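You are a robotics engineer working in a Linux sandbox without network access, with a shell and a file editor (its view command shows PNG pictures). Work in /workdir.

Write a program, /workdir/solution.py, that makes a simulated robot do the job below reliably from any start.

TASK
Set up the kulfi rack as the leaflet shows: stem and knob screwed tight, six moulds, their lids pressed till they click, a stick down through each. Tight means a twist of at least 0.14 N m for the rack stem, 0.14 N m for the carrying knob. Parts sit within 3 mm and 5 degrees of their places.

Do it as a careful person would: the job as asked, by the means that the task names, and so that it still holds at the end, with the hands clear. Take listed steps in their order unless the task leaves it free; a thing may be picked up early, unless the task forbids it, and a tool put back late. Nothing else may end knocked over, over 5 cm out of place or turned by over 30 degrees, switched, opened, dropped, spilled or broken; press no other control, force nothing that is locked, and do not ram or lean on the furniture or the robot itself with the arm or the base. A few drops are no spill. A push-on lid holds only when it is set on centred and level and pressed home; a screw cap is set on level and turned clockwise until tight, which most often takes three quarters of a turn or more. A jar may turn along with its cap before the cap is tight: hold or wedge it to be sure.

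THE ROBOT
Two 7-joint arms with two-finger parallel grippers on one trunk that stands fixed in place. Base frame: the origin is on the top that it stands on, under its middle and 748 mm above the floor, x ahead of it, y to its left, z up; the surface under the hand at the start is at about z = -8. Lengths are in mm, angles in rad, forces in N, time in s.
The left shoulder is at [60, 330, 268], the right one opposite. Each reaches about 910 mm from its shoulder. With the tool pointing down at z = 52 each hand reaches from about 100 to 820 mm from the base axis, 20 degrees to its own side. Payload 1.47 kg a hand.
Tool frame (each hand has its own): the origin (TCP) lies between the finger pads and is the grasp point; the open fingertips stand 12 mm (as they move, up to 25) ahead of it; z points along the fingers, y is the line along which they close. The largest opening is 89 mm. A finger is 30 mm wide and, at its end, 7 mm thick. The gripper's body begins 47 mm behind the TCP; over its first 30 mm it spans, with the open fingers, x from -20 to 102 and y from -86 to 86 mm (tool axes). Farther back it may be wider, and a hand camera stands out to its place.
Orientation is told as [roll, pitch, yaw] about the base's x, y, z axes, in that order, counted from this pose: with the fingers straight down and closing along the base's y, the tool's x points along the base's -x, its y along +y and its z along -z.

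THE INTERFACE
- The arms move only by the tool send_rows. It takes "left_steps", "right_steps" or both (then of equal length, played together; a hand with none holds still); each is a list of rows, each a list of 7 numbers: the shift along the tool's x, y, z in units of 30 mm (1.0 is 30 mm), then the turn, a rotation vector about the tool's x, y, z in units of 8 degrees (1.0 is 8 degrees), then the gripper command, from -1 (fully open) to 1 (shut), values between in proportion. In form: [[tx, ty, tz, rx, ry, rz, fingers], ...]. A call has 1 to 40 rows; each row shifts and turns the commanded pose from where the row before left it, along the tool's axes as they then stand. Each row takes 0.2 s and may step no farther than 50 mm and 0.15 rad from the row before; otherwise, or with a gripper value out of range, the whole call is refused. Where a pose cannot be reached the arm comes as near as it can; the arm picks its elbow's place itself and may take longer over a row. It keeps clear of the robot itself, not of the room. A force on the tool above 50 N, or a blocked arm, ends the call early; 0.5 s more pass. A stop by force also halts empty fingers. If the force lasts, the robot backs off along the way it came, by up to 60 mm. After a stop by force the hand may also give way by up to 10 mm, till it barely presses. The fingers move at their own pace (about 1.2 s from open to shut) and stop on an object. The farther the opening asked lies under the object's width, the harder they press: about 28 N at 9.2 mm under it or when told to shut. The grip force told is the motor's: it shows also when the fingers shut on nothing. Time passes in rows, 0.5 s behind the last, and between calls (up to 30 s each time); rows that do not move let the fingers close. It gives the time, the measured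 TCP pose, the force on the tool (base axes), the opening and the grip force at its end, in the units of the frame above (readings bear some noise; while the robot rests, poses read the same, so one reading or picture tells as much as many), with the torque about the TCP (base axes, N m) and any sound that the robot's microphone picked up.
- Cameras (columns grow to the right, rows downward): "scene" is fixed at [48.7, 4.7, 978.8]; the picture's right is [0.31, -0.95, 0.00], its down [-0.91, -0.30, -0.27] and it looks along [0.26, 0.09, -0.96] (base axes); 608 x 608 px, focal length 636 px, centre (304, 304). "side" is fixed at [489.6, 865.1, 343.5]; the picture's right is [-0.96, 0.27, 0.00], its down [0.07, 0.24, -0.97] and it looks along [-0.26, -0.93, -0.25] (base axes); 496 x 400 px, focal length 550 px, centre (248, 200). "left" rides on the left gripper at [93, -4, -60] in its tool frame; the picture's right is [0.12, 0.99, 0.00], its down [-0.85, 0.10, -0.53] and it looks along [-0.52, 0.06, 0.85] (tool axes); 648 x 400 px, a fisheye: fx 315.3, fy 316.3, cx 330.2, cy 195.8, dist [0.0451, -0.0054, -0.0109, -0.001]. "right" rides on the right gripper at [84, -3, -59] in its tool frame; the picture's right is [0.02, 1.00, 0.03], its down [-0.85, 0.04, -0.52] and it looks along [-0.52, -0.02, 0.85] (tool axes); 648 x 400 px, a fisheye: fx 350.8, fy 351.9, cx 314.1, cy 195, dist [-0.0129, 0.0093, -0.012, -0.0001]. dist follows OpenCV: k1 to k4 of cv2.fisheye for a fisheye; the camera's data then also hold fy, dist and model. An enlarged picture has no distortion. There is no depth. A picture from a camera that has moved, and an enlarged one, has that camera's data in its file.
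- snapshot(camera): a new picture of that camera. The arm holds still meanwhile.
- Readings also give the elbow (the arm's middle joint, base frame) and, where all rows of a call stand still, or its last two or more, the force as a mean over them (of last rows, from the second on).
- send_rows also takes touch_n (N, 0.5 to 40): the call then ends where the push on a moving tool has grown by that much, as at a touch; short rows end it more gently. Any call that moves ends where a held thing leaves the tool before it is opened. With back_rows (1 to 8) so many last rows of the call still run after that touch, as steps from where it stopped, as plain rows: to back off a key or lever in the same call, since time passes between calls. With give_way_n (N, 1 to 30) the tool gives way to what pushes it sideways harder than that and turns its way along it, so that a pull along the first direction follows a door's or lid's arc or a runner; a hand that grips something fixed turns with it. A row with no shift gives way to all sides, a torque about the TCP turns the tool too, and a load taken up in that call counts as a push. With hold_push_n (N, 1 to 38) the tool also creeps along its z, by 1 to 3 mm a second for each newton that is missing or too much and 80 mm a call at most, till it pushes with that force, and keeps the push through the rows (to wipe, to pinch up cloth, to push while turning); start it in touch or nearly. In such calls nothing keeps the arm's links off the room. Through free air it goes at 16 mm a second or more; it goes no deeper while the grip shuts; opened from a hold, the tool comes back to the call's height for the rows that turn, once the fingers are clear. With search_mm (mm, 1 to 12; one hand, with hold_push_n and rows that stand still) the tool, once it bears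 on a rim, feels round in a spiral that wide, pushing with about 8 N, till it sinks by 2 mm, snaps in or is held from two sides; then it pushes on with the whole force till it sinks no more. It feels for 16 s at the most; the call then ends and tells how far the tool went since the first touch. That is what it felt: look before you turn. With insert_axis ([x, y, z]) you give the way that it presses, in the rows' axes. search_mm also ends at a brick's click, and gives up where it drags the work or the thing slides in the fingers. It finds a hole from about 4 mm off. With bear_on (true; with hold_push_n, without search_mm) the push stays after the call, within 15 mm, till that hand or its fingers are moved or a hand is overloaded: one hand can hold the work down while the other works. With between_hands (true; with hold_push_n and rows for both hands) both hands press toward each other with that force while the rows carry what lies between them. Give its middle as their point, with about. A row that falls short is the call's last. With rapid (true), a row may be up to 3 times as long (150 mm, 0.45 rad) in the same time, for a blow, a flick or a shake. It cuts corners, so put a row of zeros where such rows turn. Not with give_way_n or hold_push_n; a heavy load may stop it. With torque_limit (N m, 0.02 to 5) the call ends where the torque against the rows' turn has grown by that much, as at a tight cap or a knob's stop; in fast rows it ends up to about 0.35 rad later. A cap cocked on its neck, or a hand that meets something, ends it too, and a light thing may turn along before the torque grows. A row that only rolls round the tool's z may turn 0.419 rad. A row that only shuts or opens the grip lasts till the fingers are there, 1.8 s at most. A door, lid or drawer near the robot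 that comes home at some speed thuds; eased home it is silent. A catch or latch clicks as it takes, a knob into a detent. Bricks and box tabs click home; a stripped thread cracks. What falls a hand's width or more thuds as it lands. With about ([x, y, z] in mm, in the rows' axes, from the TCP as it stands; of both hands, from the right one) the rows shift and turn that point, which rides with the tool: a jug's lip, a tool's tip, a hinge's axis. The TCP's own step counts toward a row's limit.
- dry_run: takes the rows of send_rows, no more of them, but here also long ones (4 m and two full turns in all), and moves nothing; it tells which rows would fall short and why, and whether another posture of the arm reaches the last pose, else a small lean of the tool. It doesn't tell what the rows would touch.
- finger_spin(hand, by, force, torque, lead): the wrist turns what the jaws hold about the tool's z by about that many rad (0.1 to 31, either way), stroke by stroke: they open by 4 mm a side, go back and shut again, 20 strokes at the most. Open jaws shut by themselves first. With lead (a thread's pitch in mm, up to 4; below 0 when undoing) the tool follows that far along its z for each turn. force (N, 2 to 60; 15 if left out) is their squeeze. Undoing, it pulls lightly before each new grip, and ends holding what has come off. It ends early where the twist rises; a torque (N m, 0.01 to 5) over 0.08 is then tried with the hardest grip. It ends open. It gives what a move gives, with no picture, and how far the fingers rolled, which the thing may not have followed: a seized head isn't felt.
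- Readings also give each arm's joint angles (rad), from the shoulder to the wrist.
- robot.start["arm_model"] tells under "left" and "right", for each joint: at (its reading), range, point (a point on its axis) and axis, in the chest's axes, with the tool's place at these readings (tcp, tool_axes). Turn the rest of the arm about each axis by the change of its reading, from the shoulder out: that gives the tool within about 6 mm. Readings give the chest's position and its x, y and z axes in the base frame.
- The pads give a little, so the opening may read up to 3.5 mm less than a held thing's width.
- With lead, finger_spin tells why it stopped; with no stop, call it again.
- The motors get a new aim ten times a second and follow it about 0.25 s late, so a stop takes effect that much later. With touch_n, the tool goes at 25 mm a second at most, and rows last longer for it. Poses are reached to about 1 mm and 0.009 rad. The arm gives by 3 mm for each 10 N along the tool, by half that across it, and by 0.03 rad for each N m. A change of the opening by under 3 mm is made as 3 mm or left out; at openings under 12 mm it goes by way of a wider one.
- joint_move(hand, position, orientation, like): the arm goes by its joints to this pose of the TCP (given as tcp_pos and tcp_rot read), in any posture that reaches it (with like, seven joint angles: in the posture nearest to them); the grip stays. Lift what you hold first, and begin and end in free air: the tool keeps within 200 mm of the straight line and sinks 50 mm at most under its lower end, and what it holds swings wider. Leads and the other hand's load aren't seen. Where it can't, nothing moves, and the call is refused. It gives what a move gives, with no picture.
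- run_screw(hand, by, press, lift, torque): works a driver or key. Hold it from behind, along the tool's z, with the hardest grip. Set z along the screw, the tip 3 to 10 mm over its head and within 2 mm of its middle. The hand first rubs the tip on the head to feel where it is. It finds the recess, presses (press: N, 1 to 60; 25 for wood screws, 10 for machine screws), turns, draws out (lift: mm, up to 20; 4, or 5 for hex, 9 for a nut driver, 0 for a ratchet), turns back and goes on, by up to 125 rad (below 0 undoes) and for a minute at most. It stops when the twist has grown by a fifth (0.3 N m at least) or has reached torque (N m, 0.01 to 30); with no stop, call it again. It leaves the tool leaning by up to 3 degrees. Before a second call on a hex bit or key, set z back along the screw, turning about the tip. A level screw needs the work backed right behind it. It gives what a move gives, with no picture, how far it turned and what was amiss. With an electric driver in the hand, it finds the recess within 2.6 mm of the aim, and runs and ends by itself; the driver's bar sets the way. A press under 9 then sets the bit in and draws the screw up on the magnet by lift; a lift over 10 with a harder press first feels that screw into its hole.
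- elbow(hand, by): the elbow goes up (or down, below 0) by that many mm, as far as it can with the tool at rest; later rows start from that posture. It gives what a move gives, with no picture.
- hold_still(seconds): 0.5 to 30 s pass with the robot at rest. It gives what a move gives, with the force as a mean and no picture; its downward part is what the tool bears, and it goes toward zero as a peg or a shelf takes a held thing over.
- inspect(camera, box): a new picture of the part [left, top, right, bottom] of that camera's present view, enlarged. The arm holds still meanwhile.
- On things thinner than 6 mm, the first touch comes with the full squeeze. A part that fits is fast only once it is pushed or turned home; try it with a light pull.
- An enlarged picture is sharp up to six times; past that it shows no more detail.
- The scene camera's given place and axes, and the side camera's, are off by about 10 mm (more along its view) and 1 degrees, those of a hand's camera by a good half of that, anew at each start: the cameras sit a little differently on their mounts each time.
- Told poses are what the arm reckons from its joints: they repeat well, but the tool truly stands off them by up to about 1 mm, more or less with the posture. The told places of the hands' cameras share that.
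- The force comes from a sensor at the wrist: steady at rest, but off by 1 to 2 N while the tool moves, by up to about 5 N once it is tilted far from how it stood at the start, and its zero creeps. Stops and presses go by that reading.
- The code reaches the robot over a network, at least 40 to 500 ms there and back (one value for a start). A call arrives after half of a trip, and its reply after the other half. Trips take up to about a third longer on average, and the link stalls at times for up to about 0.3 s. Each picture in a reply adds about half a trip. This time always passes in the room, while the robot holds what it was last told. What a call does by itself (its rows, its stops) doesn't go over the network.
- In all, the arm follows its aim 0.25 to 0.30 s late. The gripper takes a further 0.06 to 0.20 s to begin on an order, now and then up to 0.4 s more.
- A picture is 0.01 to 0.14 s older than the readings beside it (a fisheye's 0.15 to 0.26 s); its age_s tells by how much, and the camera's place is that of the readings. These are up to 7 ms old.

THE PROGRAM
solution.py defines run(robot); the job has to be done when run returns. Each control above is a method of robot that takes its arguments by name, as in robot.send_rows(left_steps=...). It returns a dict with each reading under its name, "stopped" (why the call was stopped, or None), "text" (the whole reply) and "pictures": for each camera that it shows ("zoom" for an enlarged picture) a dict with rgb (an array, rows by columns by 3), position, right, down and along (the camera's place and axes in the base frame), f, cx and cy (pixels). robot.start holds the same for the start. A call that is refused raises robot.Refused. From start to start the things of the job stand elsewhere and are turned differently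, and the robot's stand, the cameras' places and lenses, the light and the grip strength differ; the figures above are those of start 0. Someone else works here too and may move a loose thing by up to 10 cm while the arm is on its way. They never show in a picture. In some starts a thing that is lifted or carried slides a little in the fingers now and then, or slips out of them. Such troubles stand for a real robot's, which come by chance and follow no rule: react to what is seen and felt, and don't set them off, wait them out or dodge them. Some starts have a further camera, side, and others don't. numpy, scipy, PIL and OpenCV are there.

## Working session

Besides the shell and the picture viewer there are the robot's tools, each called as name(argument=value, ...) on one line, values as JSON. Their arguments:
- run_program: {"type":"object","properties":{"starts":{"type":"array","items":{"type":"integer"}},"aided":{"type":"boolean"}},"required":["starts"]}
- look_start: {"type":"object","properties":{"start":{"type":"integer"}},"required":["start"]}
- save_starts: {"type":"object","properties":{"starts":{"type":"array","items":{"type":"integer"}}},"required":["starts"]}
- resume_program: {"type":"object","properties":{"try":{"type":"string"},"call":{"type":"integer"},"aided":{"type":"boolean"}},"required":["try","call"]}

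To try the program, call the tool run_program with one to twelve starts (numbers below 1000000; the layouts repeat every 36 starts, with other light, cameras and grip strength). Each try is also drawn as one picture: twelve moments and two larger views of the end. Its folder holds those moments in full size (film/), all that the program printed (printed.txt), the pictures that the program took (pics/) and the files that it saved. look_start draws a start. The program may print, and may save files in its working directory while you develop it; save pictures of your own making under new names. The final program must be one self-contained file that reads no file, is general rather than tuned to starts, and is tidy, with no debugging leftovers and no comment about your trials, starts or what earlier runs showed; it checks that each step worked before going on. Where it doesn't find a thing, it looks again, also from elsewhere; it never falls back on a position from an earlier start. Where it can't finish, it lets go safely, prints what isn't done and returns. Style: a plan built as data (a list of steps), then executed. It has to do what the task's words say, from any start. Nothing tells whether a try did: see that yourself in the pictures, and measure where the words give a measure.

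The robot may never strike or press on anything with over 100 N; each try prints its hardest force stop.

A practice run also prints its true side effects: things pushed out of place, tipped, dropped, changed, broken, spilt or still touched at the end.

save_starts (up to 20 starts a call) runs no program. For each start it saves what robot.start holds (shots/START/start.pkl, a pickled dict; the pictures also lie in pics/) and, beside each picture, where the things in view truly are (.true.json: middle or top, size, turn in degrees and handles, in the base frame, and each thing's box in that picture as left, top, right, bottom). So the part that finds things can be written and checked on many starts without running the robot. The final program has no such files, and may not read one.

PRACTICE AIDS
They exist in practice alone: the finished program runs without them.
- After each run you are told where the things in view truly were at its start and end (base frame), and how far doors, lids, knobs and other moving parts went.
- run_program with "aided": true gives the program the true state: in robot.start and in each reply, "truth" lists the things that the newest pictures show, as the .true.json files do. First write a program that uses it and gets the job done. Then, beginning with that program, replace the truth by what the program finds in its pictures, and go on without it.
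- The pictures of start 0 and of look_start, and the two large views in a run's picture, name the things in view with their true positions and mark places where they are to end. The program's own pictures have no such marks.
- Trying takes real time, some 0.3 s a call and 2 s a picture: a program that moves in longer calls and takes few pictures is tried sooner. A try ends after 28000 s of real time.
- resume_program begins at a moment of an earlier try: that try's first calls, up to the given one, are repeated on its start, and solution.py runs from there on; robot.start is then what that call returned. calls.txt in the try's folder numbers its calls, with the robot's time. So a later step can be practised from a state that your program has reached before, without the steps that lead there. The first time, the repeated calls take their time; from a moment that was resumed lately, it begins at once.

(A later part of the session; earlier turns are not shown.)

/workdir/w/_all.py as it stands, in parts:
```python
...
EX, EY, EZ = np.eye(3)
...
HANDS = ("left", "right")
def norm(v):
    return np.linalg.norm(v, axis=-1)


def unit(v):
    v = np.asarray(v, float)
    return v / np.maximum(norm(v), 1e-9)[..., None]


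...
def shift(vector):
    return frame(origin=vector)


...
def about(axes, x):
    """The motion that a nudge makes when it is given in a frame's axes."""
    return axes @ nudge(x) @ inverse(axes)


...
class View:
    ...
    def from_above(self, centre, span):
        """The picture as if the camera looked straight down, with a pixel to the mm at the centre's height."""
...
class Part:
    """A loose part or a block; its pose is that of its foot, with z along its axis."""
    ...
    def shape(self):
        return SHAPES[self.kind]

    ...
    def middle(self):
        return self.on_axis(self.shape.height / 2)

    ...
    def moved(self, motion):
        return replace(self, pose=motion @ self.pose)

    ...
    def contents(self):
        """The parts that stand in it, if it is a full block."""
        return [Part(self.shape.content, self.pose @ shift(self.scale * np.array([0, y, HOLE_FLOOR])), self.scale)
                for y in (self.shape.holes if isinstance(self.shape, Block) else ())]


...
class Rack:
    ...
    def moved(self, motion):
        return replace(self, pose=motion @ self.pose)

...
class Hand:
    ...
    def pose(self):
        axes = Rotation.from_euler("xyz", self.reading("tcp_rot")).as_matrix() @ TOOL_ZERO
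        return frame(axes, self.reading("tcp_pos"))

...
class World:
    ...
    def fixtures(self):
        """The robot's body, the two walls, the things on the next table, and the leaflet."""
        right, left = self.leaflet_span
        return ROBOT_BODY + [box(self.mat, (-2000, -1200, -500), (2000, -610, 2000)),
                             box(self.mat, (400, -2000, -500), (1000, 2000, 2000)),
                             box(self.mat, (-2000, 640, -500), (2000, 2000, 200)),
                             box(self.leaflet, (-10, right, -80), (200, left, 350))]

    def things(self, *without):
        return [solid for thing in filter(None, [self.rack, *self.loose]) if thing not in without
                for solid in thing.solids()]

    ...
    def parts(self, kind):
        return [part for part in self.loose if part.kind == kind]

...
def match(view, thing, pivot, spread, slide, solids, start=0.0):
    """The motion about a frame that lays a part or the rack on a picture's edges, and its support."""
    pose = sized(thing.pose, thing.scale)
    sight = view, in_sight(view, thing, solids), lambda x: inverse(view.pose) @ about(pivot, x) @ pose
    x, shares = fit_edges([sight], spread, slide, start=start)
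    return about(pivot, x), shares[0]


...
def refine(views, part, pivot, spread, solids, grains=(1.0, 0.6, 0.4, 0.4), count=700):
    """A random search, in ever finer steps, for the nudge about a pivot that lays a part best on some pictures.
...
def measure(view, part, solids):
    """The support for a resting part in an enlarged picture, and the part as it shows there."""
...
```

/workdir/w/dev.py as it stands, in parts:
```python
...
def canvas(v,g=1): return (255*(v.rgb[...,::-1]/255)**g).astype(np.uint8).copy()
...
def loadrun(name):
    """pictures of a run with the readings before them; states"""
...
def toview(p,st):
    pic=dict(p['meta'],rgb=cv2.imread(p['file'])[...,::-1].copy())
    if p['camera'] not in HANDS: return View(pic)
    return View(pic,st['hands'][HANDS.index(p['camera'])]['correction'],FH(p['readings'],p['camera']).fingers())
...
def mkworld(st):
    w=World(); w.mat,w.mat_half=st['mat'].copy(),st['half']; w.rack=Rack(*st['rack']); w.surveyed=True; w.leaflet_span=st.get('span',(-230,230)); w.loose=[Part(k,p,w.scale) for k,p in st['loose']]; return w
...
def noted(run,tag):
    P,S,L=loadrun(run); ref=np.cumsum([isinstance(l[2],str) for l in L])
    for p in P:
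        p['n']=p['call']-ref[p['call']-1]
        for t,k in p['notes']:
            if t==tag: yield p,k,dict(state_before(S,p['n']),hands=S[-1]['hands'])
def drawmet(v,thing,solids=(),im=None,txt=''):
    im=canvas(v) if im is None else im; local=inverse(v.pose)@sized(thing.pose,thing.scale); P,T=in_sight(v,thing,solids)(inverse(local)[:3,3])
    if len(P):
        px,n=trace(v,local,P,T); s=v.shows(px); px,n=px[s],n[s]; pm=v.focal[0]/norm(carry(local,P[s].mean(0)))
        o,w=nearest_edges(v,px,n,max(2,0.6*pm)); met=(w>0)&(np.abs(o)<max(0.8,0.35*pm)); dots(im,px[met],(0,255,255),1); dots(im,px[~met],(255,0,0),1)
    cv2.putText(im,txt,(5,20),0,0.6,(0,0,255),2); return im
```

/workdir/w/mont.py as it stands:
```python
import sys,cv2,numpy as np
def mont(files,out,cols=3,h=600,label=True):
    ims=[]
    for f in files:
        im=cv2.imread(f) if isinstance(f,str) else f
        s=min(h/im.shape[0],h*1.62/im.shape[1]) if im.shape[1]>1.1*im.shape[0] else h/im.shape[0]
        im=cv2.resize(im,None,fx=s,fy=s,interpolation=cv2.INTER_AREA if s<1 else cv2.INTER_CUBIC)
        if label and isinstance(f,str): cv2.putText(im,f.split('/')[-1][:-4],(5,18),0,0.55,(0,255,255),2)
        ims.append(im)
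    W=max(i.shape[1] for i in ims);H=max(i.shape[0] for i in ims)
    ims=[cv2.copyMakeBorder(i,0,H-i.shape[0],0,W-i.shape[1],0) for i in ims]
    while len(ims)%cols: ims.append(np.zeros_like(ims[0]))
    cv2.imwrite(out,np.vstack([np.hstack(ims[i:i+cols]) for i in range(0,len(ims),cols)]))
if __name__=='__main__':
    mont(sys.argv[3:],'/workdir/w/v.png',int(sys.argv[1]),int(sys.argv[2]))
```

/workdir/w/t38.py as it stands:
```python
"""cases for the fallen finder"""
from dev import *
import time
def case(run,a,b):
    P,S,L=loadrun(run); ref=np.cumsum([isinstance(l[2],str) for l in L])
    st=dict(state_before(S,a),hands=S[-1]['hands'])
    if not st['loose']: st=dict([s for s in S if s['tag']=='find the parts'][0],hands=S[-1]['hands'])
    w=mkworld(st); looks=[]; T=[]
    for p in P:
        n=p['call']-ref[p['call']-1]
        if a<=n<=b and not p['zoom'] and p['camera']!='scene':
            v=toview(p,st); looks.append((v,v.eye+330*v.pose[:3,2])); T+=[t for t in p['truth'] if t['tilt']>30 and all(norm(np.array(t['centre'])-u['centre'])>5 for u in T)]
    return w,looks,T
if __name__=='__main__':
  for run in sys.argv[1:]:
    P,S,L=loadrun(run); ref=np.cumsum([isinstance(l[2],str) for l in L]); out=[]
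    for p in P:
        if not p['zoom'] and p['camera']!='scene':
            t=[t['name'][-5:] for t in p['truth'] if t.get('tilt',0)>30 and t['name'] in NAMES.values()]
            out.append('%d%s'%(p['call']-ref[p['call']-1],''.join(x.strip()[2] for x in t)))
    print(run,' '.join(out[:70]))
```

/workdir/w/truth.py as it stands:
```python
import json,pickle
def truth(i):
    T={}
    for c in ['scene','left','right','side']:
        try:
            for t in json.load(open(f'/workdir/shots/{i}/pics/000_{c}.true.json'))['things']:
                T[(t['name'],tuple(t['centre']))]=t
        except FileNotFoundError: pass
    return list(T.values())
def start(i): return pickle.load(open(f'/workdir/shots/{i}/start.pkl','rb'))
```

```bash
cd /workdir/w && cat > t51.py <<'E'
from dev import *
P,S,L=loadrun('024_start126'); st=[s for s in S if s['tag']=='find the parts'][0]; w=mkworld(st)
c=np.array([186,220,9.])
V=[toview(p,st) for p in P if not p['zoom'] and p['camera'] in HANDS and p['call']>38]
vs=sorted(V,key=lambda v:norm(v.eye-c))[:4]
top=np.hstack([cv2.resize(canvas(v.from_above(c,110)),(300,300),interpolation=cv2.INTER_CUBIC) for v in vs])
ims=[]
for p,k,s in noted('024_start126','examine'):
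    if k['part'][0]=='mould':
        part=Part('mould',k['seen'],w.scale)
        if norm(part.middle-c)<30: ims.append(cv2.resize(drawmet(toview(p,s),part,txt='%d %.2f'%(p['n'],k['share'])),(300,300)))
cv2.imwrite('o.png',np.vstack([top,np.hstack(ims[:4])]))
E
OMP_NUM_THREADS=1 python t51.py; cat t39.py
```

```text
from t38 import *
CASES=[('020_start43',110,122,'stem'),('020_start66',703,715,'stick'),('021_start42',344,356,'mould'),('021_start55',331,345,'mould'),('021_start42',665,677,'stick'),('020_start62',660,705,'stick'),
('020_start43',44,95,'mould'),('020_start66',44,90,'mould'),('020_start62',44,90,'mould'),('020_start90',44,91,'mould'),('019_start4',44,94,'mould'),('020_start90',355,367,'mould')]
import os
if os.path.exists('cases.py'): exec(open('cases.py').read())
def load(i):
    run,a,b,kind=CASES[i]; w,looks,T=case(run,a,b); T=[t for t in T if t['name']==NAMES[kind]]
    w.loose=[p for p in w.loose if not (p.kind==kind and (p.tilt>0.6 or kind=='stem'))]
    if a>100 and w.parts(kind): w.loose.remove(min(w.parts(kind),key=lambda p:norm(p.middle-looks[0][1])))
    return w,looks,T,kind
if __name__=='__main__':
  for i in map(int,sys.argv[1:]):
    w,looks,T,kind=load(i); t0=time.time()
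    V=[v for v,_ in looks]; places=[c for _,c in looks]
    for v in V: v.disregard(w.outlines(v.eye))
    for leaning in (0,1):
      t0=time.time(); F=[f for f in fallen(V,w,kind,places,leaning) if f[1]]; print('##',i,CASES[i],[(t['centre'],t['tilt']) for t in T],len(F),'%.0fs'%(time.time()-t0)); shown=[]; hit=0
      for s,p in F:
        if any(norm(p.middle-q.middle)<6 and abs(p.pose[:3,2]@q.pose[:3,2])>0.95 for q in shown): continue
        shown.append(p); n=sum(norm(p.middle-q.middle)<6 for _,q in F); ok=any(norm(p.middle-t['centre'])<6 for t in T); hit+=ok
        if len(shown)<4 or ok: print('  %.3f'%s,p.middle.round(),p.pose[:3,2],'tilt %.0f'%np.degrees(p.tilt),w.has_room(p,True),n,'TRUE' if ok else '',flush=True)
      if hit or len(V)>6: break
```

View /workdir/w/o.png

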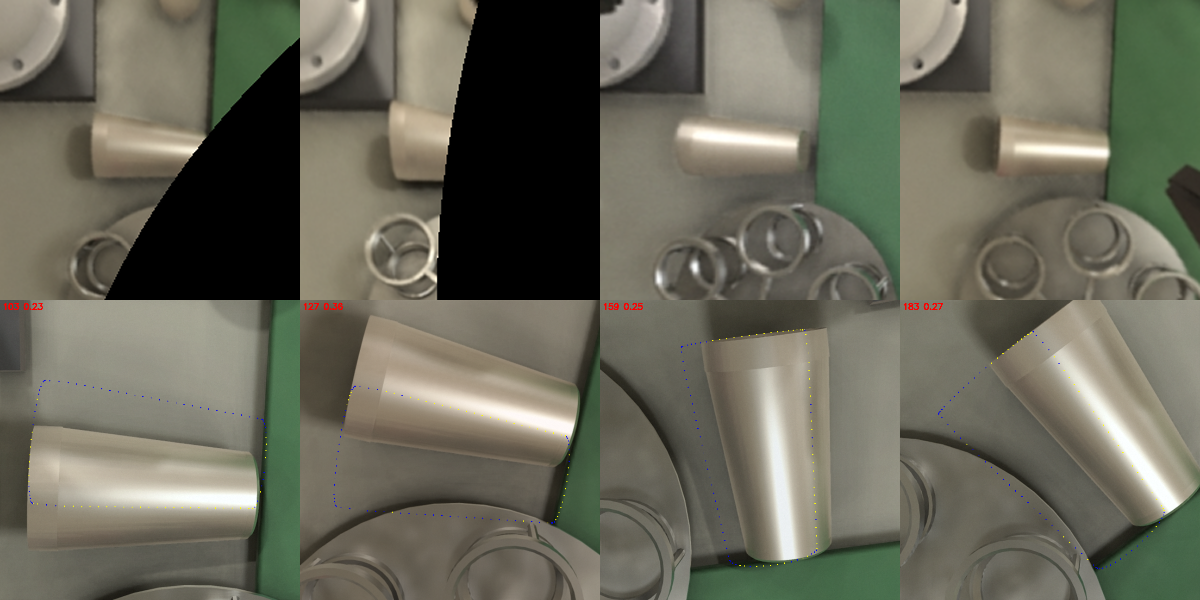

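```bash
cd /workdir/w && cat ../src/b_view.py
```

```text
# ---------------------------------------------------------------- pictures

class View:
    """A picture with its lens, its place in the base frame and the fingers that stand in it."""

    def __init__(self, picture, correction=np.eye(4), fingers=()):
        axes = np.array([picture["right"], picture["down"], picture["along"]], float).T
        self.told = frame(Rotation.from_matrix(axes).as_matrix(), picture["position"])
        self.pose, self.fingers = self.told @ correction, list(fingers)
        self.rgb = np.asarray(picture["rgb"], np.float32)
        self.size = np.array(self.rgb.shape[1::-1])
        self.focal = np.array([picture["f"], picture.get("fy", picture["f"])], float)
        self.centre = np.array([picture["cx"], picture["cy"]], float) - 0.5
        self.fisheye = picture.get("model") == "fisheye"
        self.dist = np.array(picture.get("dist", np.zeros(4)), float)
        self.smooth = cv2.GaussianBlur(self.rgb, (0, 0), 1.0)
        self.heed, self.fields = np.ones(self.rgb.shape[:2], np.float32), {}

    @property
    def eye(self):
        return self.pose[:3, 3]

    def lens(self, local):
        """Pixels of points given in the camera's own frame."""
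        if self.fisheye:
            radius = np.maximum(norm(local[..., :2]), 1e-9)
            angle = np.arctan2(radius, local[..., 2])
            bend = np.polyval([*self.dist[::-1], 1.0], np.minimum(angle, 1.3) ** 2)
            flat = local[..., :2] * (angle * bend / radius)[..., None]
        else:
            flat = local[..., :2] / np.maximum(local[..., 2:], 1e-3)
        return self.centre + self.focal * flat

    def project(self, points):
        return self.lens(carry(inverse(self.pose), points))

    def rays(self, pixels):
        flat = (np.asarray(pixels, float) - self.centre) / self.focal
        depth = np.ones(flat.shape[:-1])
        if self.fisheye:
            angle = bent = np.maximum(norm(flat), 1e-9)
            for _ in range(6):
                angle = bent / np.polyval([*self.dist[::-1], 1.0], angle ** 2)
            depth = bent / np.tan(angle)
        return unit(np.concatenate([flat, depth[..., None]], -1)) @ self.pose[:3, :3].T

    def at_height(self, pixels, z):
        rays = self.rays(pixels)
        return self.eye + rays * ((z - self.eye[2]) / rays[..., 2])[..., None]

    def shows(self, pixels, border=4):
        return np.all((pixels >= border) & (pixels < self.size - border), -1)

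    def sample(self, pixels, image=None):
        """Colours at an array of pixels shaped (rows, columns, 2)."""
        image = self.smooth if image is None else image
        pixels = np.clip(pixels, -50, 5000).astype(np.float32)
        return cv2.remap(image, pixels, None, cv2.INTER_LINEAR, borderMode=cv2.BORDER_REPLICATE)

    def disregard(self, points):
        """Leave the picture's rim and the outlines along some points out of its edges."""
        pixels, self.fields = self.project(points), {}
        heed = np.pad(np.ones_like(self.heed)[1:-1, 1:-1], 1)
        heed[tuple(np.round(pixels[self.shows(pixels)]).astype(int).T[::-1])] = 0
        self.heed = cv2.erode(heed, np.ones((5, 5)))

    def edges(self, blur):
        """The edge field at some blur, less its mean round each pixel, so that grain and stripes count for nothing."""
        blur = max(0.7, round(2 * blur) / 2)
        if blur not in self.fields:
            edges = edge_field(self.smooth, blur, 1.5, self.heed)
            edges -= cv2.GaussianBlur(edges, (0, 0), 5 * blur)
            self.fields[blur] = np.pad(edges[1:-1, 1:-1], ((1,), (1,), (0,)))
        return self.fields[blur]

    def from_above(self, centre, span):
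        """The picture as if the camera looked straight down, with a pixel to the mm at the centre's height."""
        steps = np.arange(-span, span + 1.0)
        pixels = self.project(centre + steps[:, None] * EX - steps[:, None, None] * EY)
        x, y, z = self.eye - centre
        flat = View({"rgb": self.sample(pixels, self.rgb) * self.shows(pixels, 0)[..., None],
                     "position": self.eye, "right": EX, "down": -EY, "along": -EZ,
                     "f": z, "cx": span + 0.5 + x, "cy": span + 0.5 - y})
        flat.heed = self.sample(pixels, self.heed)
        return flat


def edge_field(image, blur, floor=2.5, heed=1.0):
    """Edge direction at each pixel as a doubled angle, fading out where edges are weak."""
    gx = cv2.Sobel(image, cv2.CV_32F, 1, 0, scale=1 / 8)
    gy = cv2.Sobel(image, cv2.CV_32F, 0, 1, scale=1 / 8)
    xx, yy, xy = (gx * gx).mean(2), (gy * gy).mean(2), (gx * gy).mean(2)
    energy = xx + yy
    level = cv2.dilate(energy, np.ones((3, 3))) + floor ** 2
    return cv2.GaussianBlur(np.dstack([xx - yy, 2 * xy]) * (heed / level)[..., None], (0, 0), blur)


def doubled(normals):
    return np.stack([normals[..., 0] ** 2 - normals[..., 1] ** 2, 2 * normals[..., 0] * normals[..., 1]], -1)


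def trace(view, local, points, tangents):
    """Pixels and unit normals of model edges; local takes the model into the camera's frame."""
    pixels = view.lens(placed(local, points))
    way = unit(view.lens(placed(local, points + 0.1 * tangents)) - pixels)
    return pixels, np.stack([-way[..., 1], way[..., 0]], -1)


def slide_scores(edges, pixels, normals, reach):
    """How well an outline lies on an edge field, for each shift of up to reach pixels."""
    low = np.floor(pixels.min(0)).astype(int)
    spot = np.round(pixels - low).astype(int)
    stamp = np.zeros((*(spot.max(0) + 1)[::-1], 2), np.float32)
    np.add.at(stamp, (spot[:, 1], spot[:, 0]), doubled(normals) / len(spot))
    window = cv2.warpAffine(edges, np.float32([[1, 0, reach - low[0]], [0, 1, reach - low[1]]]),
                            (stamp.shape[1] + 2 * reach, stamp.shape[0] + 2 * reach))
    return cv2.matchTemplate(window, stamp, cv2.TM_CCORR)


def best_slide(edges, pixels, normals, reach, zooms):
    """How each point of an outline moves when it is zoomed and shifted to lie best on an edge field."""
    growths = [(zoom - 1) * (pixels - pixels.mean(0)) for zoom in zooms]
    scores = np.array([slide_scores(edges, pixels + growth, normals, reach) for growth in growths])
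    k, row, column = np.unravel_index(scores.argmax(), scores.shape)
    return growths[k] + (column - reach, row - reach)


def nearest_edges(view, pixels, normals, reach):
    """For each outline point, the offset along its normal to the likeliest edge, and a weight."""
    half = int(np.ceil(reach)) + 2
    steps = np.arange(-half, half + 1.0)
    line = pixels[:, None] + steps[:, None] * normals[:, None]
    side = 1.5 * np.stack([normals[:, 1], -normals[:, 0]], -1)[:, None]
    before, middle, after = (view.sample(line + k * side) for k in (-1, 0, 1))
    mean = (before + middle + after) / 3
    across = norm(mean[:, 2:] - mean[:, :-2]) / 2
    askew = norm(after - before)[:, 2:-2] / 3
    left, peak, right = across[:, :-2], across[:, 1:-1], across[:, 2:]
    offsets = steps[2:-2] + np.clip(0.5 * (right - left) / np.maximum(2 * peak - left - right, 1e-6), -0.5, 0.5)
    is_edge = (peak >= left) & (peak > right) & (peak > 2.0) & (askew < 0.5 * peak)
    merit = is_edge * np.sqrt(peak) * np.exp(-2 * (offsets / reach) ** 2)
    pick = np.arange(len(pixels)), merit.argmax(1)
    return offsets[pick], is_edge[pick] * peak[pick] / (peak[pick] + 4.0)


def support(pixels, normals, met):
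    """How well an outline is met all round: the geometric mean of the shares that are met on its four sides."""
    spokes = pixels - pixels.mean(0)
    axes = np.linalg.eigh(spokes.T @ spokes)[1]
    facing = np.abs(normals @ axes).argmax(1)
    sides = 2 * facing + ((spokes @ axes)[np.arange(len(facing)), facing] > 0)
    return float(np.prod((np.bincount(sides, met, 4) + 0.3) / (np.bincount(sides, None, 4) + 1)) ** 0.25)


def fit_edges(sights, spread, slide=0.0, zooms=(1,), start=0.0, reaches=(2.5, 1.8, 1.2, 0.8, 0.6, 0.6)):
    """Fit parameters so that model edges lie on picture edges.

    A sight is (view, outline, local): outline(eye) gives the model's visible edge points and tangents,
    local(x) takes the model into the camera's frame. spread is each parameter's expected size, slide how
    far (mm) each outline is first searched for, in each of the zooms. Gives x and each sight's support.
    """
    spread = np.asarray(spread, float)
    x = np.zeros(len(spread)) + start
    shares = [0.0] * len(sights)
    for reach in ((None,) if slide else ()) + tuple(reaches):
        matches = []
        for index, (view, outline, local) in enumerate(sights):
            pose = local(x)
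            points, tangents = outline(inverse(pose)[:3, 3])
            pixels, normals = trace(view, pose, points, tangents)
            seen = view.shows(pixels)
            if seen.sum() < 12:
                shares[index] = 0.0
                continue
            points, pixels, normals = points[seen], pixels[seen], normals[seen]
            per_mm = view.focal[0] / norm(carry(pose, points.mean(0)))
            if reach is None:
                edges = edge_field(view.smooth, max(1.0, 0.5 * per_mm))
                offsets = np.sum(normals * best_slide(edges, pixels, normals, int(slide * per_mm) + 1, zooms), 1)
                weights, tolerance = np.ones(len(points)), 3.0 * slide * per_mm
            else:
                offsets, weights = nearest_edges(view, pixels, normals, max(2.0, reach * per_mm))
                tolerance = max(0.5, 0.3 * reach * per_mm)
                shares[index] = support(pixels, normals, (weights > 0) & (np.abs(offsets) < max(0.8, 0.35 * per_mm)))
            matches.append((view, local, points, pixels + offsets[:, None] * normals, normals, weights,
                            np.full(len(points), tolerance)))
        if not matches:
            break

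        def misses(values):
            return np.concatenate([np.sum((view.lens(carry(local(values), points)) - goals) * normals, 1)
                                   for view, local, points, goals, normals, _, _ in matches])

        weights, tolerance = (np.concatenate([match[k] for match in matches]) for k in (5, 6))
        miss = misses(x)
        slopes = np.array([(misses(x + 1e-3 * step) - miss) / 1e-3 for step in np.diag(spread)]).T
        change = np.zeros(len(x))
        for _ in range(6):
            trust = weights / (1 + ((miss + slopes @ change) / tolerance) ** 2) / 9.0
            change = -np.linalg.solve(slopes.T @ (slopes * trust[:, None]) + np.eye(len(x)),
                                      slopes.T @ (miss * trust) + x / spread)
        x = x + change * spread
    return x, shares
```

```bash
cd /workdir/w && cat > t52.py <<'E'
from dev import *
import time
def wide(view,part,solids):
    across=unit(np.cross(part.pose[:3,2],EZ))
    fits=[]
    for d in np.arange(-2,3)*part.shape.radius/2:
        for yaw in (-0.1,0,0.1):
            g=part.moved(about(shift(part.middle),np.r_[d*across,yaw*EZ]))
            m,s=match(view,g,shift(g.middle),(3,3,1,0.02,0.02,0.05),6,solids); fits.append((s,g.moved(m)))
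    return max(fits,key=lambda f:f[0])
def wide2(view,part,solids):
    _,x=refine([view],part,shift(part.middle),(9,9,1,0.02,0.02,0.08),solids,grains=(1.5,1,0.6,0.4,0.4),count=2500)
    return measure(view,part.moved(about(shift(part.middle),x)),solids)
for run in sys.argv[1:]:
  P,S,L=loadrun(run); st=[s for s in S if s['tag']=='find the parts'][0]; w=mkworld(st); w.loose=[p for p in w.loose if not p.lying]
  for p,k,s in noted(run,'examine'):
    part=Part(*k['part'],w.scale)
    if part.lying and part.kind=='mould' and p['n']<st['call']:
        v=toview(p,s); so=w.things()+w.fixtures(); t=time.time(); a=wide(v,part,so); t1=time.time(); b=wide2(v,part,so)
        print(p['n'],part.middle.round(),'%.2f | %.2f'%(k['share'],a[0]),a[1].middle.round(),'%.1fs | %.2f'%(t1-t,b[0]),b[1].middle.round(),'%.1fs'%(time.time()-t1))
E
OMP_NUM_THREADS=1 timeout 550 python t52.py 024_start126
```

```text
100 [110. 229.  11.] 0.12 | 0.13 [109. 227.  11.] 1.6s | 0.14 [108. 226.  10.] 0.6s
103 [189. 232.   9.] 0.23 | 0.64 [186. 220.   8.] 1.2s | 0.87 [185. 220.   7.] 0.5s
106 [ 180. -279.    9.] 0.05 | 0.07 [ 185. -294.    9.] 1.1s | 0.09 [ 188. -294.    9.] 0.6s
112 [ 102. -270.   10.] 0.09 | 0.11 [ 103. -275.    9.] 1.6s | 0.12 [ 103. -275.   10.] 0.8s
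120 [516. -59.  18.] 0.16 | 0.18 [531. -50.  18.] 1.2s | 0.11 [515. -61.  18.] 0.6s
124 [102. 278.   9.] 0.12 | 0.20 [ 98. 283.   9.] 1.3s | 0.13 [104. 278.   9.] 0.8s
127 [187. 198.  11.] 0.36 | 0.49 [188. 221.  11.] 1.2s | 0.40 [188. 203.  11.] 0.6s
159 [188. 215.  10.] 0.25 | 0.81 [186. 220.   9.] 1.3s | 0.86 [185. 221.   8.] 0.7s
162 [109. 222.  10.] 0.15 | 0.16 [109. 224.  10.] 1.5s | 0.16 [109. 225.  10.] 0.6s
165 [ 122. -359.    7.] 0.05 | 0.05 [ 131. -361.    7.] 1.4s | 0.13 [ 130. -338.    7.] 0.8s
176 [-63.  64.  11.] 0.04 | 0.04 [-44.  61.  10.] 1.5s | 0.06 [-44.  64.  11.] 0.9s
183 [187. 198.  11.] 0.27 | 0.50 [187. 221.  10.] 1.7s | 0.49 [186. 205.   9.] 0.7s
187 [ 122. -360.    6.] 0.05 | 0.07 [ 130. -365.    7.] 1.8s | 0.16 [ 130. -338.    6.] 0.9s
199 [-61. 106.  10.] 0.04 | 0.08 [-35.  98.  10.] 1.7s | 0.06 [-74. 111.  10.] 0.8s
208 [110. 213.  10.] 0.05 | 0.10 [105. 244.  10.] 1.7s | 0.09 [109. 225.  10.] 0.8s
247 [188. 214.  12.] 0.24 | 0.66 [187. 221.  12.] 1.8s | 0.65 [187. 221.  12.] 0.9s
252 [504. -42.  15.] 0.12 | 0.10 [503. -43.  15.] 1.8s | 0.11 [503. -43.  14.] 0.9s
256 [109. 224.  10.] 0.17 | 0.15 [110. 225.  10.] 1.6s | 0.18 [110. 225.  10.] 0.8s
260 [530. -48.   8.] 0.24 | 0.23 [534. -51.   8.] 1.7s | 0.29 [534. -51.   7.] 0.8s
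264 [168. 195.  10.] 0.20 | 0.17 [179. 193.  10.] 1.6s | 0.24 [181. 184.  10.] 0.7s
267 [102. 284.  10.] 0.09 | 0.14 [ 98. 303.   9.] 1.8s | 0.10 [104. 279.   9.] 1.0s
271 [522. -31.  26.] 0.12 | 0.16 [532. -48.  26.] 1.6s | 0.11 [526. -38.  26.] 0.9s
275 [106. 221.  22.] 0.15 | 0.13 [107. 227.  22.] 1.3s | 0.14 [107. 227.  22.] 0.7s
279 [532. -44.  14.] 0.18 | 0.25 [525. -30.  14.] 1.3s | 0.16 [536. -49.  14.] 0.7s
283 [ 36. 219.  19.] 0.05 | 0.06 [ 58. 224.  19.] 1.5s | 0.05 [ 27. 220.  20.] 1.0s
287 [165. 192.  18.] 0.14 | 0.24 [166. 192.  18.] 1.3s | 0.29 [166. 192.  18.] 0.8s
```

```bash
cd /workdir/w && grep -v '^\s*$' ../runs/024_start79/printed.txt | grep -A400 'click lid 6 home' | grep -v -E '^   (rack|host|fallen)' | cut -c1-190 | head -90
```

```text
== [click lid 6 home] call 563 sim 938 real 1532 cpu 211
  pick right [481.6 -58.4 138. ] lean 0.00 open 18
   examine stick [484.1 -58.6  72.6] tilt 2.1 moved [ 4.8 -0.1 -0.1] share 0.67 True
  #572 t=952.7 send_rows ['stopped in row 6 (right hand): the held thing left the tool; the commanded pose is now the measured one']
put stick 1 in: stopped in row 6 (right hand): the held thing left the tool; the commanded pose is now the measured one
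   examine stick [276.1 -57.4  76.8] tilt 3.8 moved [ 3.4 -6.9 -0.2] share 0.22 False
survey [484.  -58.5  26.2] None right ['stick']
survey [484.  -58.5  26.2] 0.0 right ['stick']
survey [484.  -58.5  26.2] 1.5707963267948966 right ['stick']
survey [484.  -58.5  26.2] 3.141592653589793 right ['stick']
survey [484.  -58.5  26.2] 4.71238898038469 right ['stick']
   examine stick [480.4 -59.9  72.6] tilt 1.8 moved [-2.6 -2.9 -0.1] share 0.54 False
   examine stick [460.4   0.4  33.7] tilt 90.1 moved [-0.6 -0.1  0. ] share 0.16 False
   examine stick [465.6 -29.8  34. ] tilt 90.1 moved [-0.1  1.   0.1] share 0.44 False
   examine stick [445.7  57.1  33.8] tilt 90.0 moved [ 0.3 -0.3 -0. ] share 0.28 False
survey [ 467.9 -137.6   26.2] None right ['stick']
survey [424.8  37.2  26.2] None right ['stick']
survey [ 302.8 -178.3   26.2] None right ['stick']
survey [259.7  -3.5  26.2] None right ['stick']
survey [ 511.  -312.4   26.2] None right ['stick']
survey [381.7 211.9  26.2] None right ['stick']
survey [ 345.9 -353.1   26.2] None right ['stick']
survey [216.7 171.2  26.2] None right ['stick']
survey [ 147.5 -216.6   26.2] None right ['stick']
survey [104.4 -41.8  26.2] None right ['stick']
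survey [ 190.6 -391.4   26.2] None right ['stick']
survey [ 61.3 132.9  26.2] None right ['stick']
  #646 REFUSED joint_move it found no way there; nothing moved
survey [-50.8 -38.9  26.2] None right ['stick']
survey [  11.4 -291.3   26.2] None right ['stick']
survey [ 279.7 -585.7   26.2] None right ['stick']
survey [ 512.7 -528.2   26.2] None right ['stick']
survey [ 700.  -368.8   26.2] None right ['stick']
survey [522.8 349.7  26.2] None left ['stick']
survey [282.9 403.9  26.2] None left ['stick']
survey [ 49.9 346.4  26.2] None left ['stick']
   examine stick [253.5 530.4   0.6] tilt 89.7 moved [0.2 2.9 0.1] share 0.21 False
   examine stick [  10.6 -455.5   -0.3] tilt 89.8 moved [ 4.5 -1.7 -0.2] share 0.22 False
  #703 REFUSED joint_move it found no way there; nothing moved
  #704 REFUSED joint_move it found no way there; nothing moved
  #705 REFUSED joint_move it found no way there; nothing moved
   examine stick [-113.5   -1.4   -1.3] tilt 90.0 moved [-0.8 -0.3  0. ] share 0.13 False
  #709 t=1241.3 send_rows ["right hand out of reach, approached as far as the arm can: row 2 (row 2: the arm would meet the robot's body; short by 28.0 mm and 0.0 rad)"]
  #710 t=1242.1 send_rows ["right hand out of reach, approached as far as the arm can: row 1 (row 1: the arm would meet the robot's body; short by 33.0 mm and 0.0 rad)"]
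  #711 t=1242.9 send_rows ["right hand out of reach, approached as far as the arm can: row 1 (row 1: the arm would meet the robot's body; short by 33.0 mm and 0.0 rad)"]
  #712 REFUSED joint_move it found no way there; nothing moved
  #713 REFUSED joint_move it found no way there; nothing moved
  #714 REFUSED joint_move it found no way there; nothing moved
put stick 1 in: joint_move was refused: it found no way there; nothing moved
   examine stick [276.  -57.7  76.7] tilt 4.1 moved [ 3.2 -7.6 -0.3] share 0.30 False
survey [484.  -58.5  26.2] None right ['stick']
survey [484.  -58.5  26.2] 0.0 right ['stick']
survey [484.  -58.5  26.2] 1.5707963267948966 right ['stick']
survey [484.  -58.5  26.2] 3.141592653589793 right ['stick']
survey [484.  -58.5  26.2] 4.71238898038469 right ['stick']
   examine stick [480.4 -59.5  72.6] tilt 1.8 moved [-2.6 -2.5 -0.1] share 0.55 False
   examine stick [459.2   5.1  34. ] tilt 89.8 moved [-1.1  0.4  0.1] share 0.25 False
   examine stick [442.2  82.3  33.9] tilt 90.1 moved [-0.3 -0.  -0. ] share 0.12 False
survey [ 467.9 -137.6   26.2] None right ['stick']
survey [424.8  37.2  26.2] None right ['stick']
survey [ 302.8 -178.3   26.2] None right ['stick']
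survey [259.7  -3.5  26.2] None right ['stick']
survey [ 511.  -312.4   26.2] None right ['stick']
survey [381.7 211.9  26.2] None right ['stick']
survey [ 345.9 -353.1   26.2] None right ['stick']
survey [216.7 171.2  26.2] None right ['stick']
survey [ 147.5 -216.6   26.2] None right ['stick']
survey [104.4 -41.8  26.2] None right ['stick']
survey [ 190.6 -391.4   26.2] None right ['stick']
survey [ 61.3 132.9  26.2] None right ['stick']
survey [-50.8 -38.9  26.2] None right ['stick']
survey [  11.4 -291.3   26.2] None right ['stick']
survey [ 279.7 -585.7   26.2] None right ['stick']
survey [ 512.7 -528.2   26.2] None right ['stick']
survey [ 700.  -368.8   26.2] None right ['stick']
survey [522.8 349.7  26.2] None left ['stick']
survey [282.9 403.9  26.2] None left ['stick']
survey [ 49.9 346.4  26.2] None left ['stick']
   examine stick [  10.7 -455.6    0. ] tilt 89.2 moved [ 3.9 -1.3 -0.1] share 0.22 False
  #836 REFUSED joint_move it found no way there; nothing moved
  #837 REFUSED joint_move it found no way there; nothing moved
  #838 REFUSED joint_move it found no way there; nothing moved
  #839 REFUSED joint_move it found no way there; nothing moved
  #840 REFUSED joint_move it found no way there; nothing moved
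  #840 REFUSED joint_move it found no way there; nothing moved
  #841 t=1524.8 send_rows ["right hand out of reach, approached as far as the arm can: row 2 (row 2: the arm would meet the robot's body; short by 4.0 mm and 0.0 rad)"]
  #842 t=1525.5 send_rows ["right hand out of reach, approached as far as the arm can: row 1 (row 1: the arm would meet the robot's body; short by 37.0 mm and 0.0 rad)"]
  #843 t=1526.3 send_rows ["right hand out of reach, approached as far as the arm can: row 1 (row 1: the arm would meet the robot's body; short by 37.0 mm and 0.0 rad)"]
  #844 REFUSED joint_move it found no way there; nothing moved
  #844 REFUSED joint_move it found no way there; nothing moved
```

```bash
cd /workdir/w && cat > t53.py <<'E'
from dev import *
ims=[]
for d in sorted(glob.glob('/workdir/runs/02[1-4]*')):
  run=d.split('/')[-1]
  try: P,S,L=loadrun(run); st=[s for s in S if s['tag']=='find the parts'][0]; w=mkworld(st)
  except Exception: continue
  for p,k,s in noted(run,'examine'):
    part=Part(*k['part'],w.scale)
    if part.kind=='stick' and part.tilt<0.2 and any(norm(part.middle-c.middle)<3 for b in w.parts('stick block') for c in b.contents()):
        e=np.array(p['meta']['position'])
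        if norm(e-part.middle)>225 and norm((e-part.middle)[:2])>110:
            print(run,p['n'],part.middle.round(),'%.2f'%k['share'])
            if run=='024_start79': ims.append(cv2.resize(drawmet(toview(p,s),Part('stick',k['seen'],w.scale),w.things(*w.parts('stick')),txt='%d %.2f'%(p['n'],k['share'])),(400,400)))
cv2.imwrite('o.png',np.hstack([ims[0],ims[-2],ims[-1]]))
E
OMP_NUM_THREADS=1 python t53.py
```

```text
021_start42 680 [483.  -5.  66.] 0.16
021_start42 683 [498.  35.  66.] 0.15
021_start42 686 [514.  75.  66.] 0.27
021_start42 689 [530. 115.  66.] 0.72
021_start49 633 [528. -39.  76.] 0.24
021_start49 636 [520.   7.  76.] 0.21
021_start49 639 [511.  53.  76.] 0.31
021_start49 642 [503.  99.  76.] 0.11
021_start49 645 [494. 145.  76.] 0.72
021_start52 659 [502.  53.  74.] 0.25
021_start52 662 [494.  99.  74.] 0.22
021_start52 665 [485. 145.  74.] 0.23
021_start52 668 [476. 191.  74.] 0.29
021_start52 671 [467. 237.  74.] 0.72
022_start61 735 [489.  -6.  72.] 0.22
022_start61 782 [492. -53.  72.] 0.21
022_start61 785 [489.  -6.  72.] 0.23
022_start61 1034 [492. -53.  72.] 0.25
022_start61 1037 [489.  -6.  72.] 0.19
022_start61 1040 [485.  41.  72.] 0.29
022_start61 1132 [492. -53.  72.] 0.26
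022_start61 1135 [489.  -6.  72.] 0.25
022_start61 1138 [485.  41.  72.] 0.28
022_start61 1141 [481.  88.  72.] 0.18
022_start61 1144 [477. 135.  72.] 0.22
022_start61 1147 [474. 181.  72.] 0.12
022_start61 1374 [492. -53.  72.] 0.27
022_start61 1377 [489.  -6.  72.] 0.21
022_start61 1380 [485.  41.  72.] 0.30
022_start61 1383 [481.  88.  72.] 0.22
022_start61 1386 [477. 135.  72.] 0.23
022_start61 1389 [474. 181.  72.] 0.08
022_start61 1425 [492. -53.  72.] 0.22
022_start61 1428 [489.  -6.  72.] 0.24
022_start61 1431 [485.  41.  72.] 0.29
022_start61 1434 [481.  88.  72.] 0.19
022_start61 1437 [477. 135.  72.] 0.21
022_start61 1440 [474. 181.  72.] 0.08
022_start61 1471 [492. -53.  72.] 0.23
022_start61 1474 [489.  -6.  72.] 0.26
022_start61 1477 [485.  41.  72.] 0.23
022_start61 1480 [481.  88.  72.] 0.25
022_start61 1483 [477. 135.  72.] 0.22
022_start61 1486 [474. 181.  72.] 0.15
022_start61 1544 [492. -53.  72.] 0.20
022_start61 1547 [489.  -6.  72.] 0.24
022_start61 1550 [485.  41.  72.] 0.29
022_start61 1553 [481.  88.  72.] 0.25
022_start61 1556 [477. 135.  72.] 0.23
022_start61 1559 [474. 181.  72.] 0.21
022_start61 1590 [492. -53.  72.] 0.25
022_start61 1593 [489.  -6.  72.] 0.20
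022_start61 1596 [485.  41.  72.] 0.29
022_start61 1599 [481.  88.  72.] 0.18
022_start61 1602 [477. 135.  72.] 0.26
022_start61 1605 [474. 181.  72.] 0.10
022_start61 1636 [492. -53.  72.] 0.21
022_start61 1639 [489.  -6.  72.] 0.24
022_start61 1642 [485.  41.  72.] 0.29
022_start61 1645 [481.  88.  72.] 0.18
022_start61 1648 [477. 135.  72.] 0.22
022_start61 1651 [474. 181.  72.] 0.18
022_start61 1681 [492. -53.  72.] 0.22
022_start61 1684 [489.  -6.  72.] 0.26
022_start61 1687 [485.  41.  72.] 0.29
022_start61 1690 [481.  88.  72.] 0.19
022_start61 1693 [477. 135.  72.] 0.18
022_start61 1696 [474. 181.  72.] 0.10
022_start61 1727 [492. -53.  72.] 0.25
022_start61 1730 [489.  -6.  72.] 0.25
022_start61 1733 [485.  41.  72.] 0.24
022_start61 1736 [481.  88.  72.] 0.18
022_start61 1739 [477. 135.  72.] 0.23
022_start61 1742 [474. 181.  72.] 0.11
022_start61 1772 [492. -53.  72.] 0.26
022_start61 1775 [489.  -6.  72.] 0.25
022_start61 1778 [485.  41.  72.] 0.27
022_start61 1781 [481.  88.  72.] 0.21
022_start61 1784 [477. 135.  72.] 0.25
022_start61 1787 [474. 181.  72.] 0.13
022_start61 1817 [492. -53.  72.] 0.24
022_start61 1820 [489.  -6.  72.] 0.24
022_start61 1823 [485.  41.  72.] 0.29
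022_start61 1826 [481.  88.  72.] 0.20
022_start61 1829 [477. 135.  72.] 0.26
022_start61 1832 [474. 181.  72.] 0.10
022_start64 698 [519.  60.  66.] 0.10
022_start64 737 [519.  60.  66.] 0.09
022_start64 740 [514. 104.  66.] 0.23
022_start64 969 [523.  16.  66.] 0.24
022_start64 972 [519.  60.  66.] 0.09
022_start64 975 [514. 104.  66.] 0.21
022_start64 1137 [523.  16.  66.] 0.28
022_start64 1140 [519.  60.  66.] 0.10
022_start64 1143 [514. 104.  66.] 0.14
022_start64 1146 [510. 148.  66.] 0.09
022_start64 1149 [505. 193.  66.] 0.26
022_start64 1152 [501. 237.  66.] 0.11
022_start64 1183 [523.  16.  66.] 0.25
022_start64 1186 [519.  60.  66.] 0.09
022_start64 1189 [514. 104.  66.] 0.23
022_start64 1192 [510. 148.  66.] 0.11
022_start64 1195 [505. 193.  66.] 0.26
022_start64 1198 [501. 237.  66.] 0.12
022_start64 1232 [523.  16.  66.] 0.26
022_start64 1235 [519.  60.  66.] 0.09
022_start64 1238 [514. 104.  66.] 0.16
022_start64 1241 [510. 148.  66.] 0.09
022_start64 1244 [505. 193.  66.] 0.27
022_start64 1247 [501. 237.  66.] 0.12
022_start65 645 [522.  33.  74.] 0.28
022_start65 684 [526. -16.  74.] 0.19
022_start65 687 [522.  33.  74.] 0.29
022_start65 911 [526. -16.  74.] 0.21
022_start65 914 [522.  33.  74.] 0.30
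022_start65 917 [518.  81.  74.] 0.14
022_start67 775 [439. -33.  78.] 0.21
022_start67 814 [451. -81.  78.] 0.30
022_start67 817 [439. -33.  78.] 0.26
022_start67 851 [451. -81.  78.] 0.30
022_start67 854 [439. -33.  78.] 0.20
022_start67 857 [428.  14.  78.] 0.66
022_start67 893 [451. -81.  78.] 0.23
022_start67 896 [439. -33.  78.] 0.21
022_start67 899 [428.  14.  78.] 0.27
022_start67 994 [451. -81.  78.] 0.25
022_start67 997 [439. -33.  78.] 0.17
022_start67 1000 [428.  14.  78.] 0.22
022_start67 1003 [417.  62.  77.] 0.22
022_start67 1006 [405. 109.  77.] 0.22
022_start67 1009 [394. 156.  77.] 0.19
022_start67 1043 [451. -81.  78.] 0.26
022_start67 1046 [439. -33.  78.] 0.16
022_start67 1049 [428.  14.  78.] 0.25
022_start67 1052 [417.  62.  77.] 0.23
022_start67 1055 [405. 109.  77.] 0.20
022_start67 1058 [394. 156.  77.] 0.21
022_start71 667 [500. -43.  74.] 0.13
022_start71 707 [498. -89.  74.] 0.12
022_start71 710 [500. -43.  74.] 0.18
022_start71 754 [498. -89.  74.] 0.12
022_start71 757 [500. -43.  74.] 0.12
022_start71 760 [501.   4.  74.] 0.22
022_start71 794 [498. -89.  74.] 0.12
022_start71 797 [500. -43.  74.] 0.13
022_start71 800 [501.   4.  74.] 0.23
022_start71 803 [503.  51.  74.] 0.49
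022_start71 986 [498. -89.  74.] 0.12
022_start71 989 [500. -43.  74.] 0.13
022_start71 992 [501.   4.  74.] 0.23
022_start71 995 [503.  51.  74.] 0.49
022_start71 998 [504.  97.  74.] 0.20
022_start71 1153 [498. -89.  74.] 0.17
022_start71 1156 [500. -43.  74.] 0.25
022_start71 1159 [501.   4.  74.] 0.29
022_start71 1162 [503.  51.  74.] 0.65
022_start71 1232 [498. -89.  74.] 0.13
022_start71 1235 [500. -43.  74.] 0.24
022_start71 1238 [501.   4.  74.] 0.26
022_start71 1241 [503.  51.  74.] 0.21
022_start71 1244 [504.  97.  74.] 0.21
022_start71 1247 [506. 144.  74.] 0.11
023_start64 119 [523.  16.  66.] 0.26
023_start65 123 [526. -16.  74.] 0.21
023_start71 138 [502.   4.  74.] 0.30
024_start102 748 [492. -99.  67.] 0.10
024_start102 751 [506. -57.  67.] 0.24
024_start102 754 [520. -14.  67.] 0.08
024_start102 757 [535.  28.  67.] 0.69
024_start79 594 [482. -58.  73.] 0.54
024_start79 741 [482. -58.  73.] 0.55
024_start79 1043 [482. -58.  73.] 0.52
024_start79 1046 [473. -15.  73.] 0.18
024_start79 1049 [463.  28.  72.] 0.23
024_start79 1052 [454.  71.  72.] 0.21
024_start79 1055 [445. 114.  72.] 0.27
024_start79 1058 [436. 158.  72.] 0.53
024_start79 1280 [482. -58.  73.] 0.54
024_start79 1283 [473. -15.  73.] 0.17
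024_start79 1286 [463.  28.  72.] 0.21
024_start79 1289 [454.  71.  72.] 0.20
024_start79 1292 [445. 114.  72.] 0.24
024_start79 1295 [436. 158.  72.] 0.54
024_start79 1498 [482. -58.  73.] 0.52
024_start79 1501 [473. -15.  73.] 0.16
024_start79 1504 [463.  28.  72.] 0.17
024_start79 1507 [454.  71.  72.] 0.21
024_start79 1510 [445. 114.  72.] 0.26
024_start79 1513 [436. 158.  72.] 0.53
024_start79 1712 [482. -58.  73.] 0.52
024_start79 1715 [473. -15.  73.] 0.18
024_start79 1718 [463.  28.  72.] 0.22
024_start79 1721 [454.  71.  72.] 0.20
024_start79 1724 [445. 114.  72.] 0.26
024_start79 1727 [436. 158.  72.] 0.53
```

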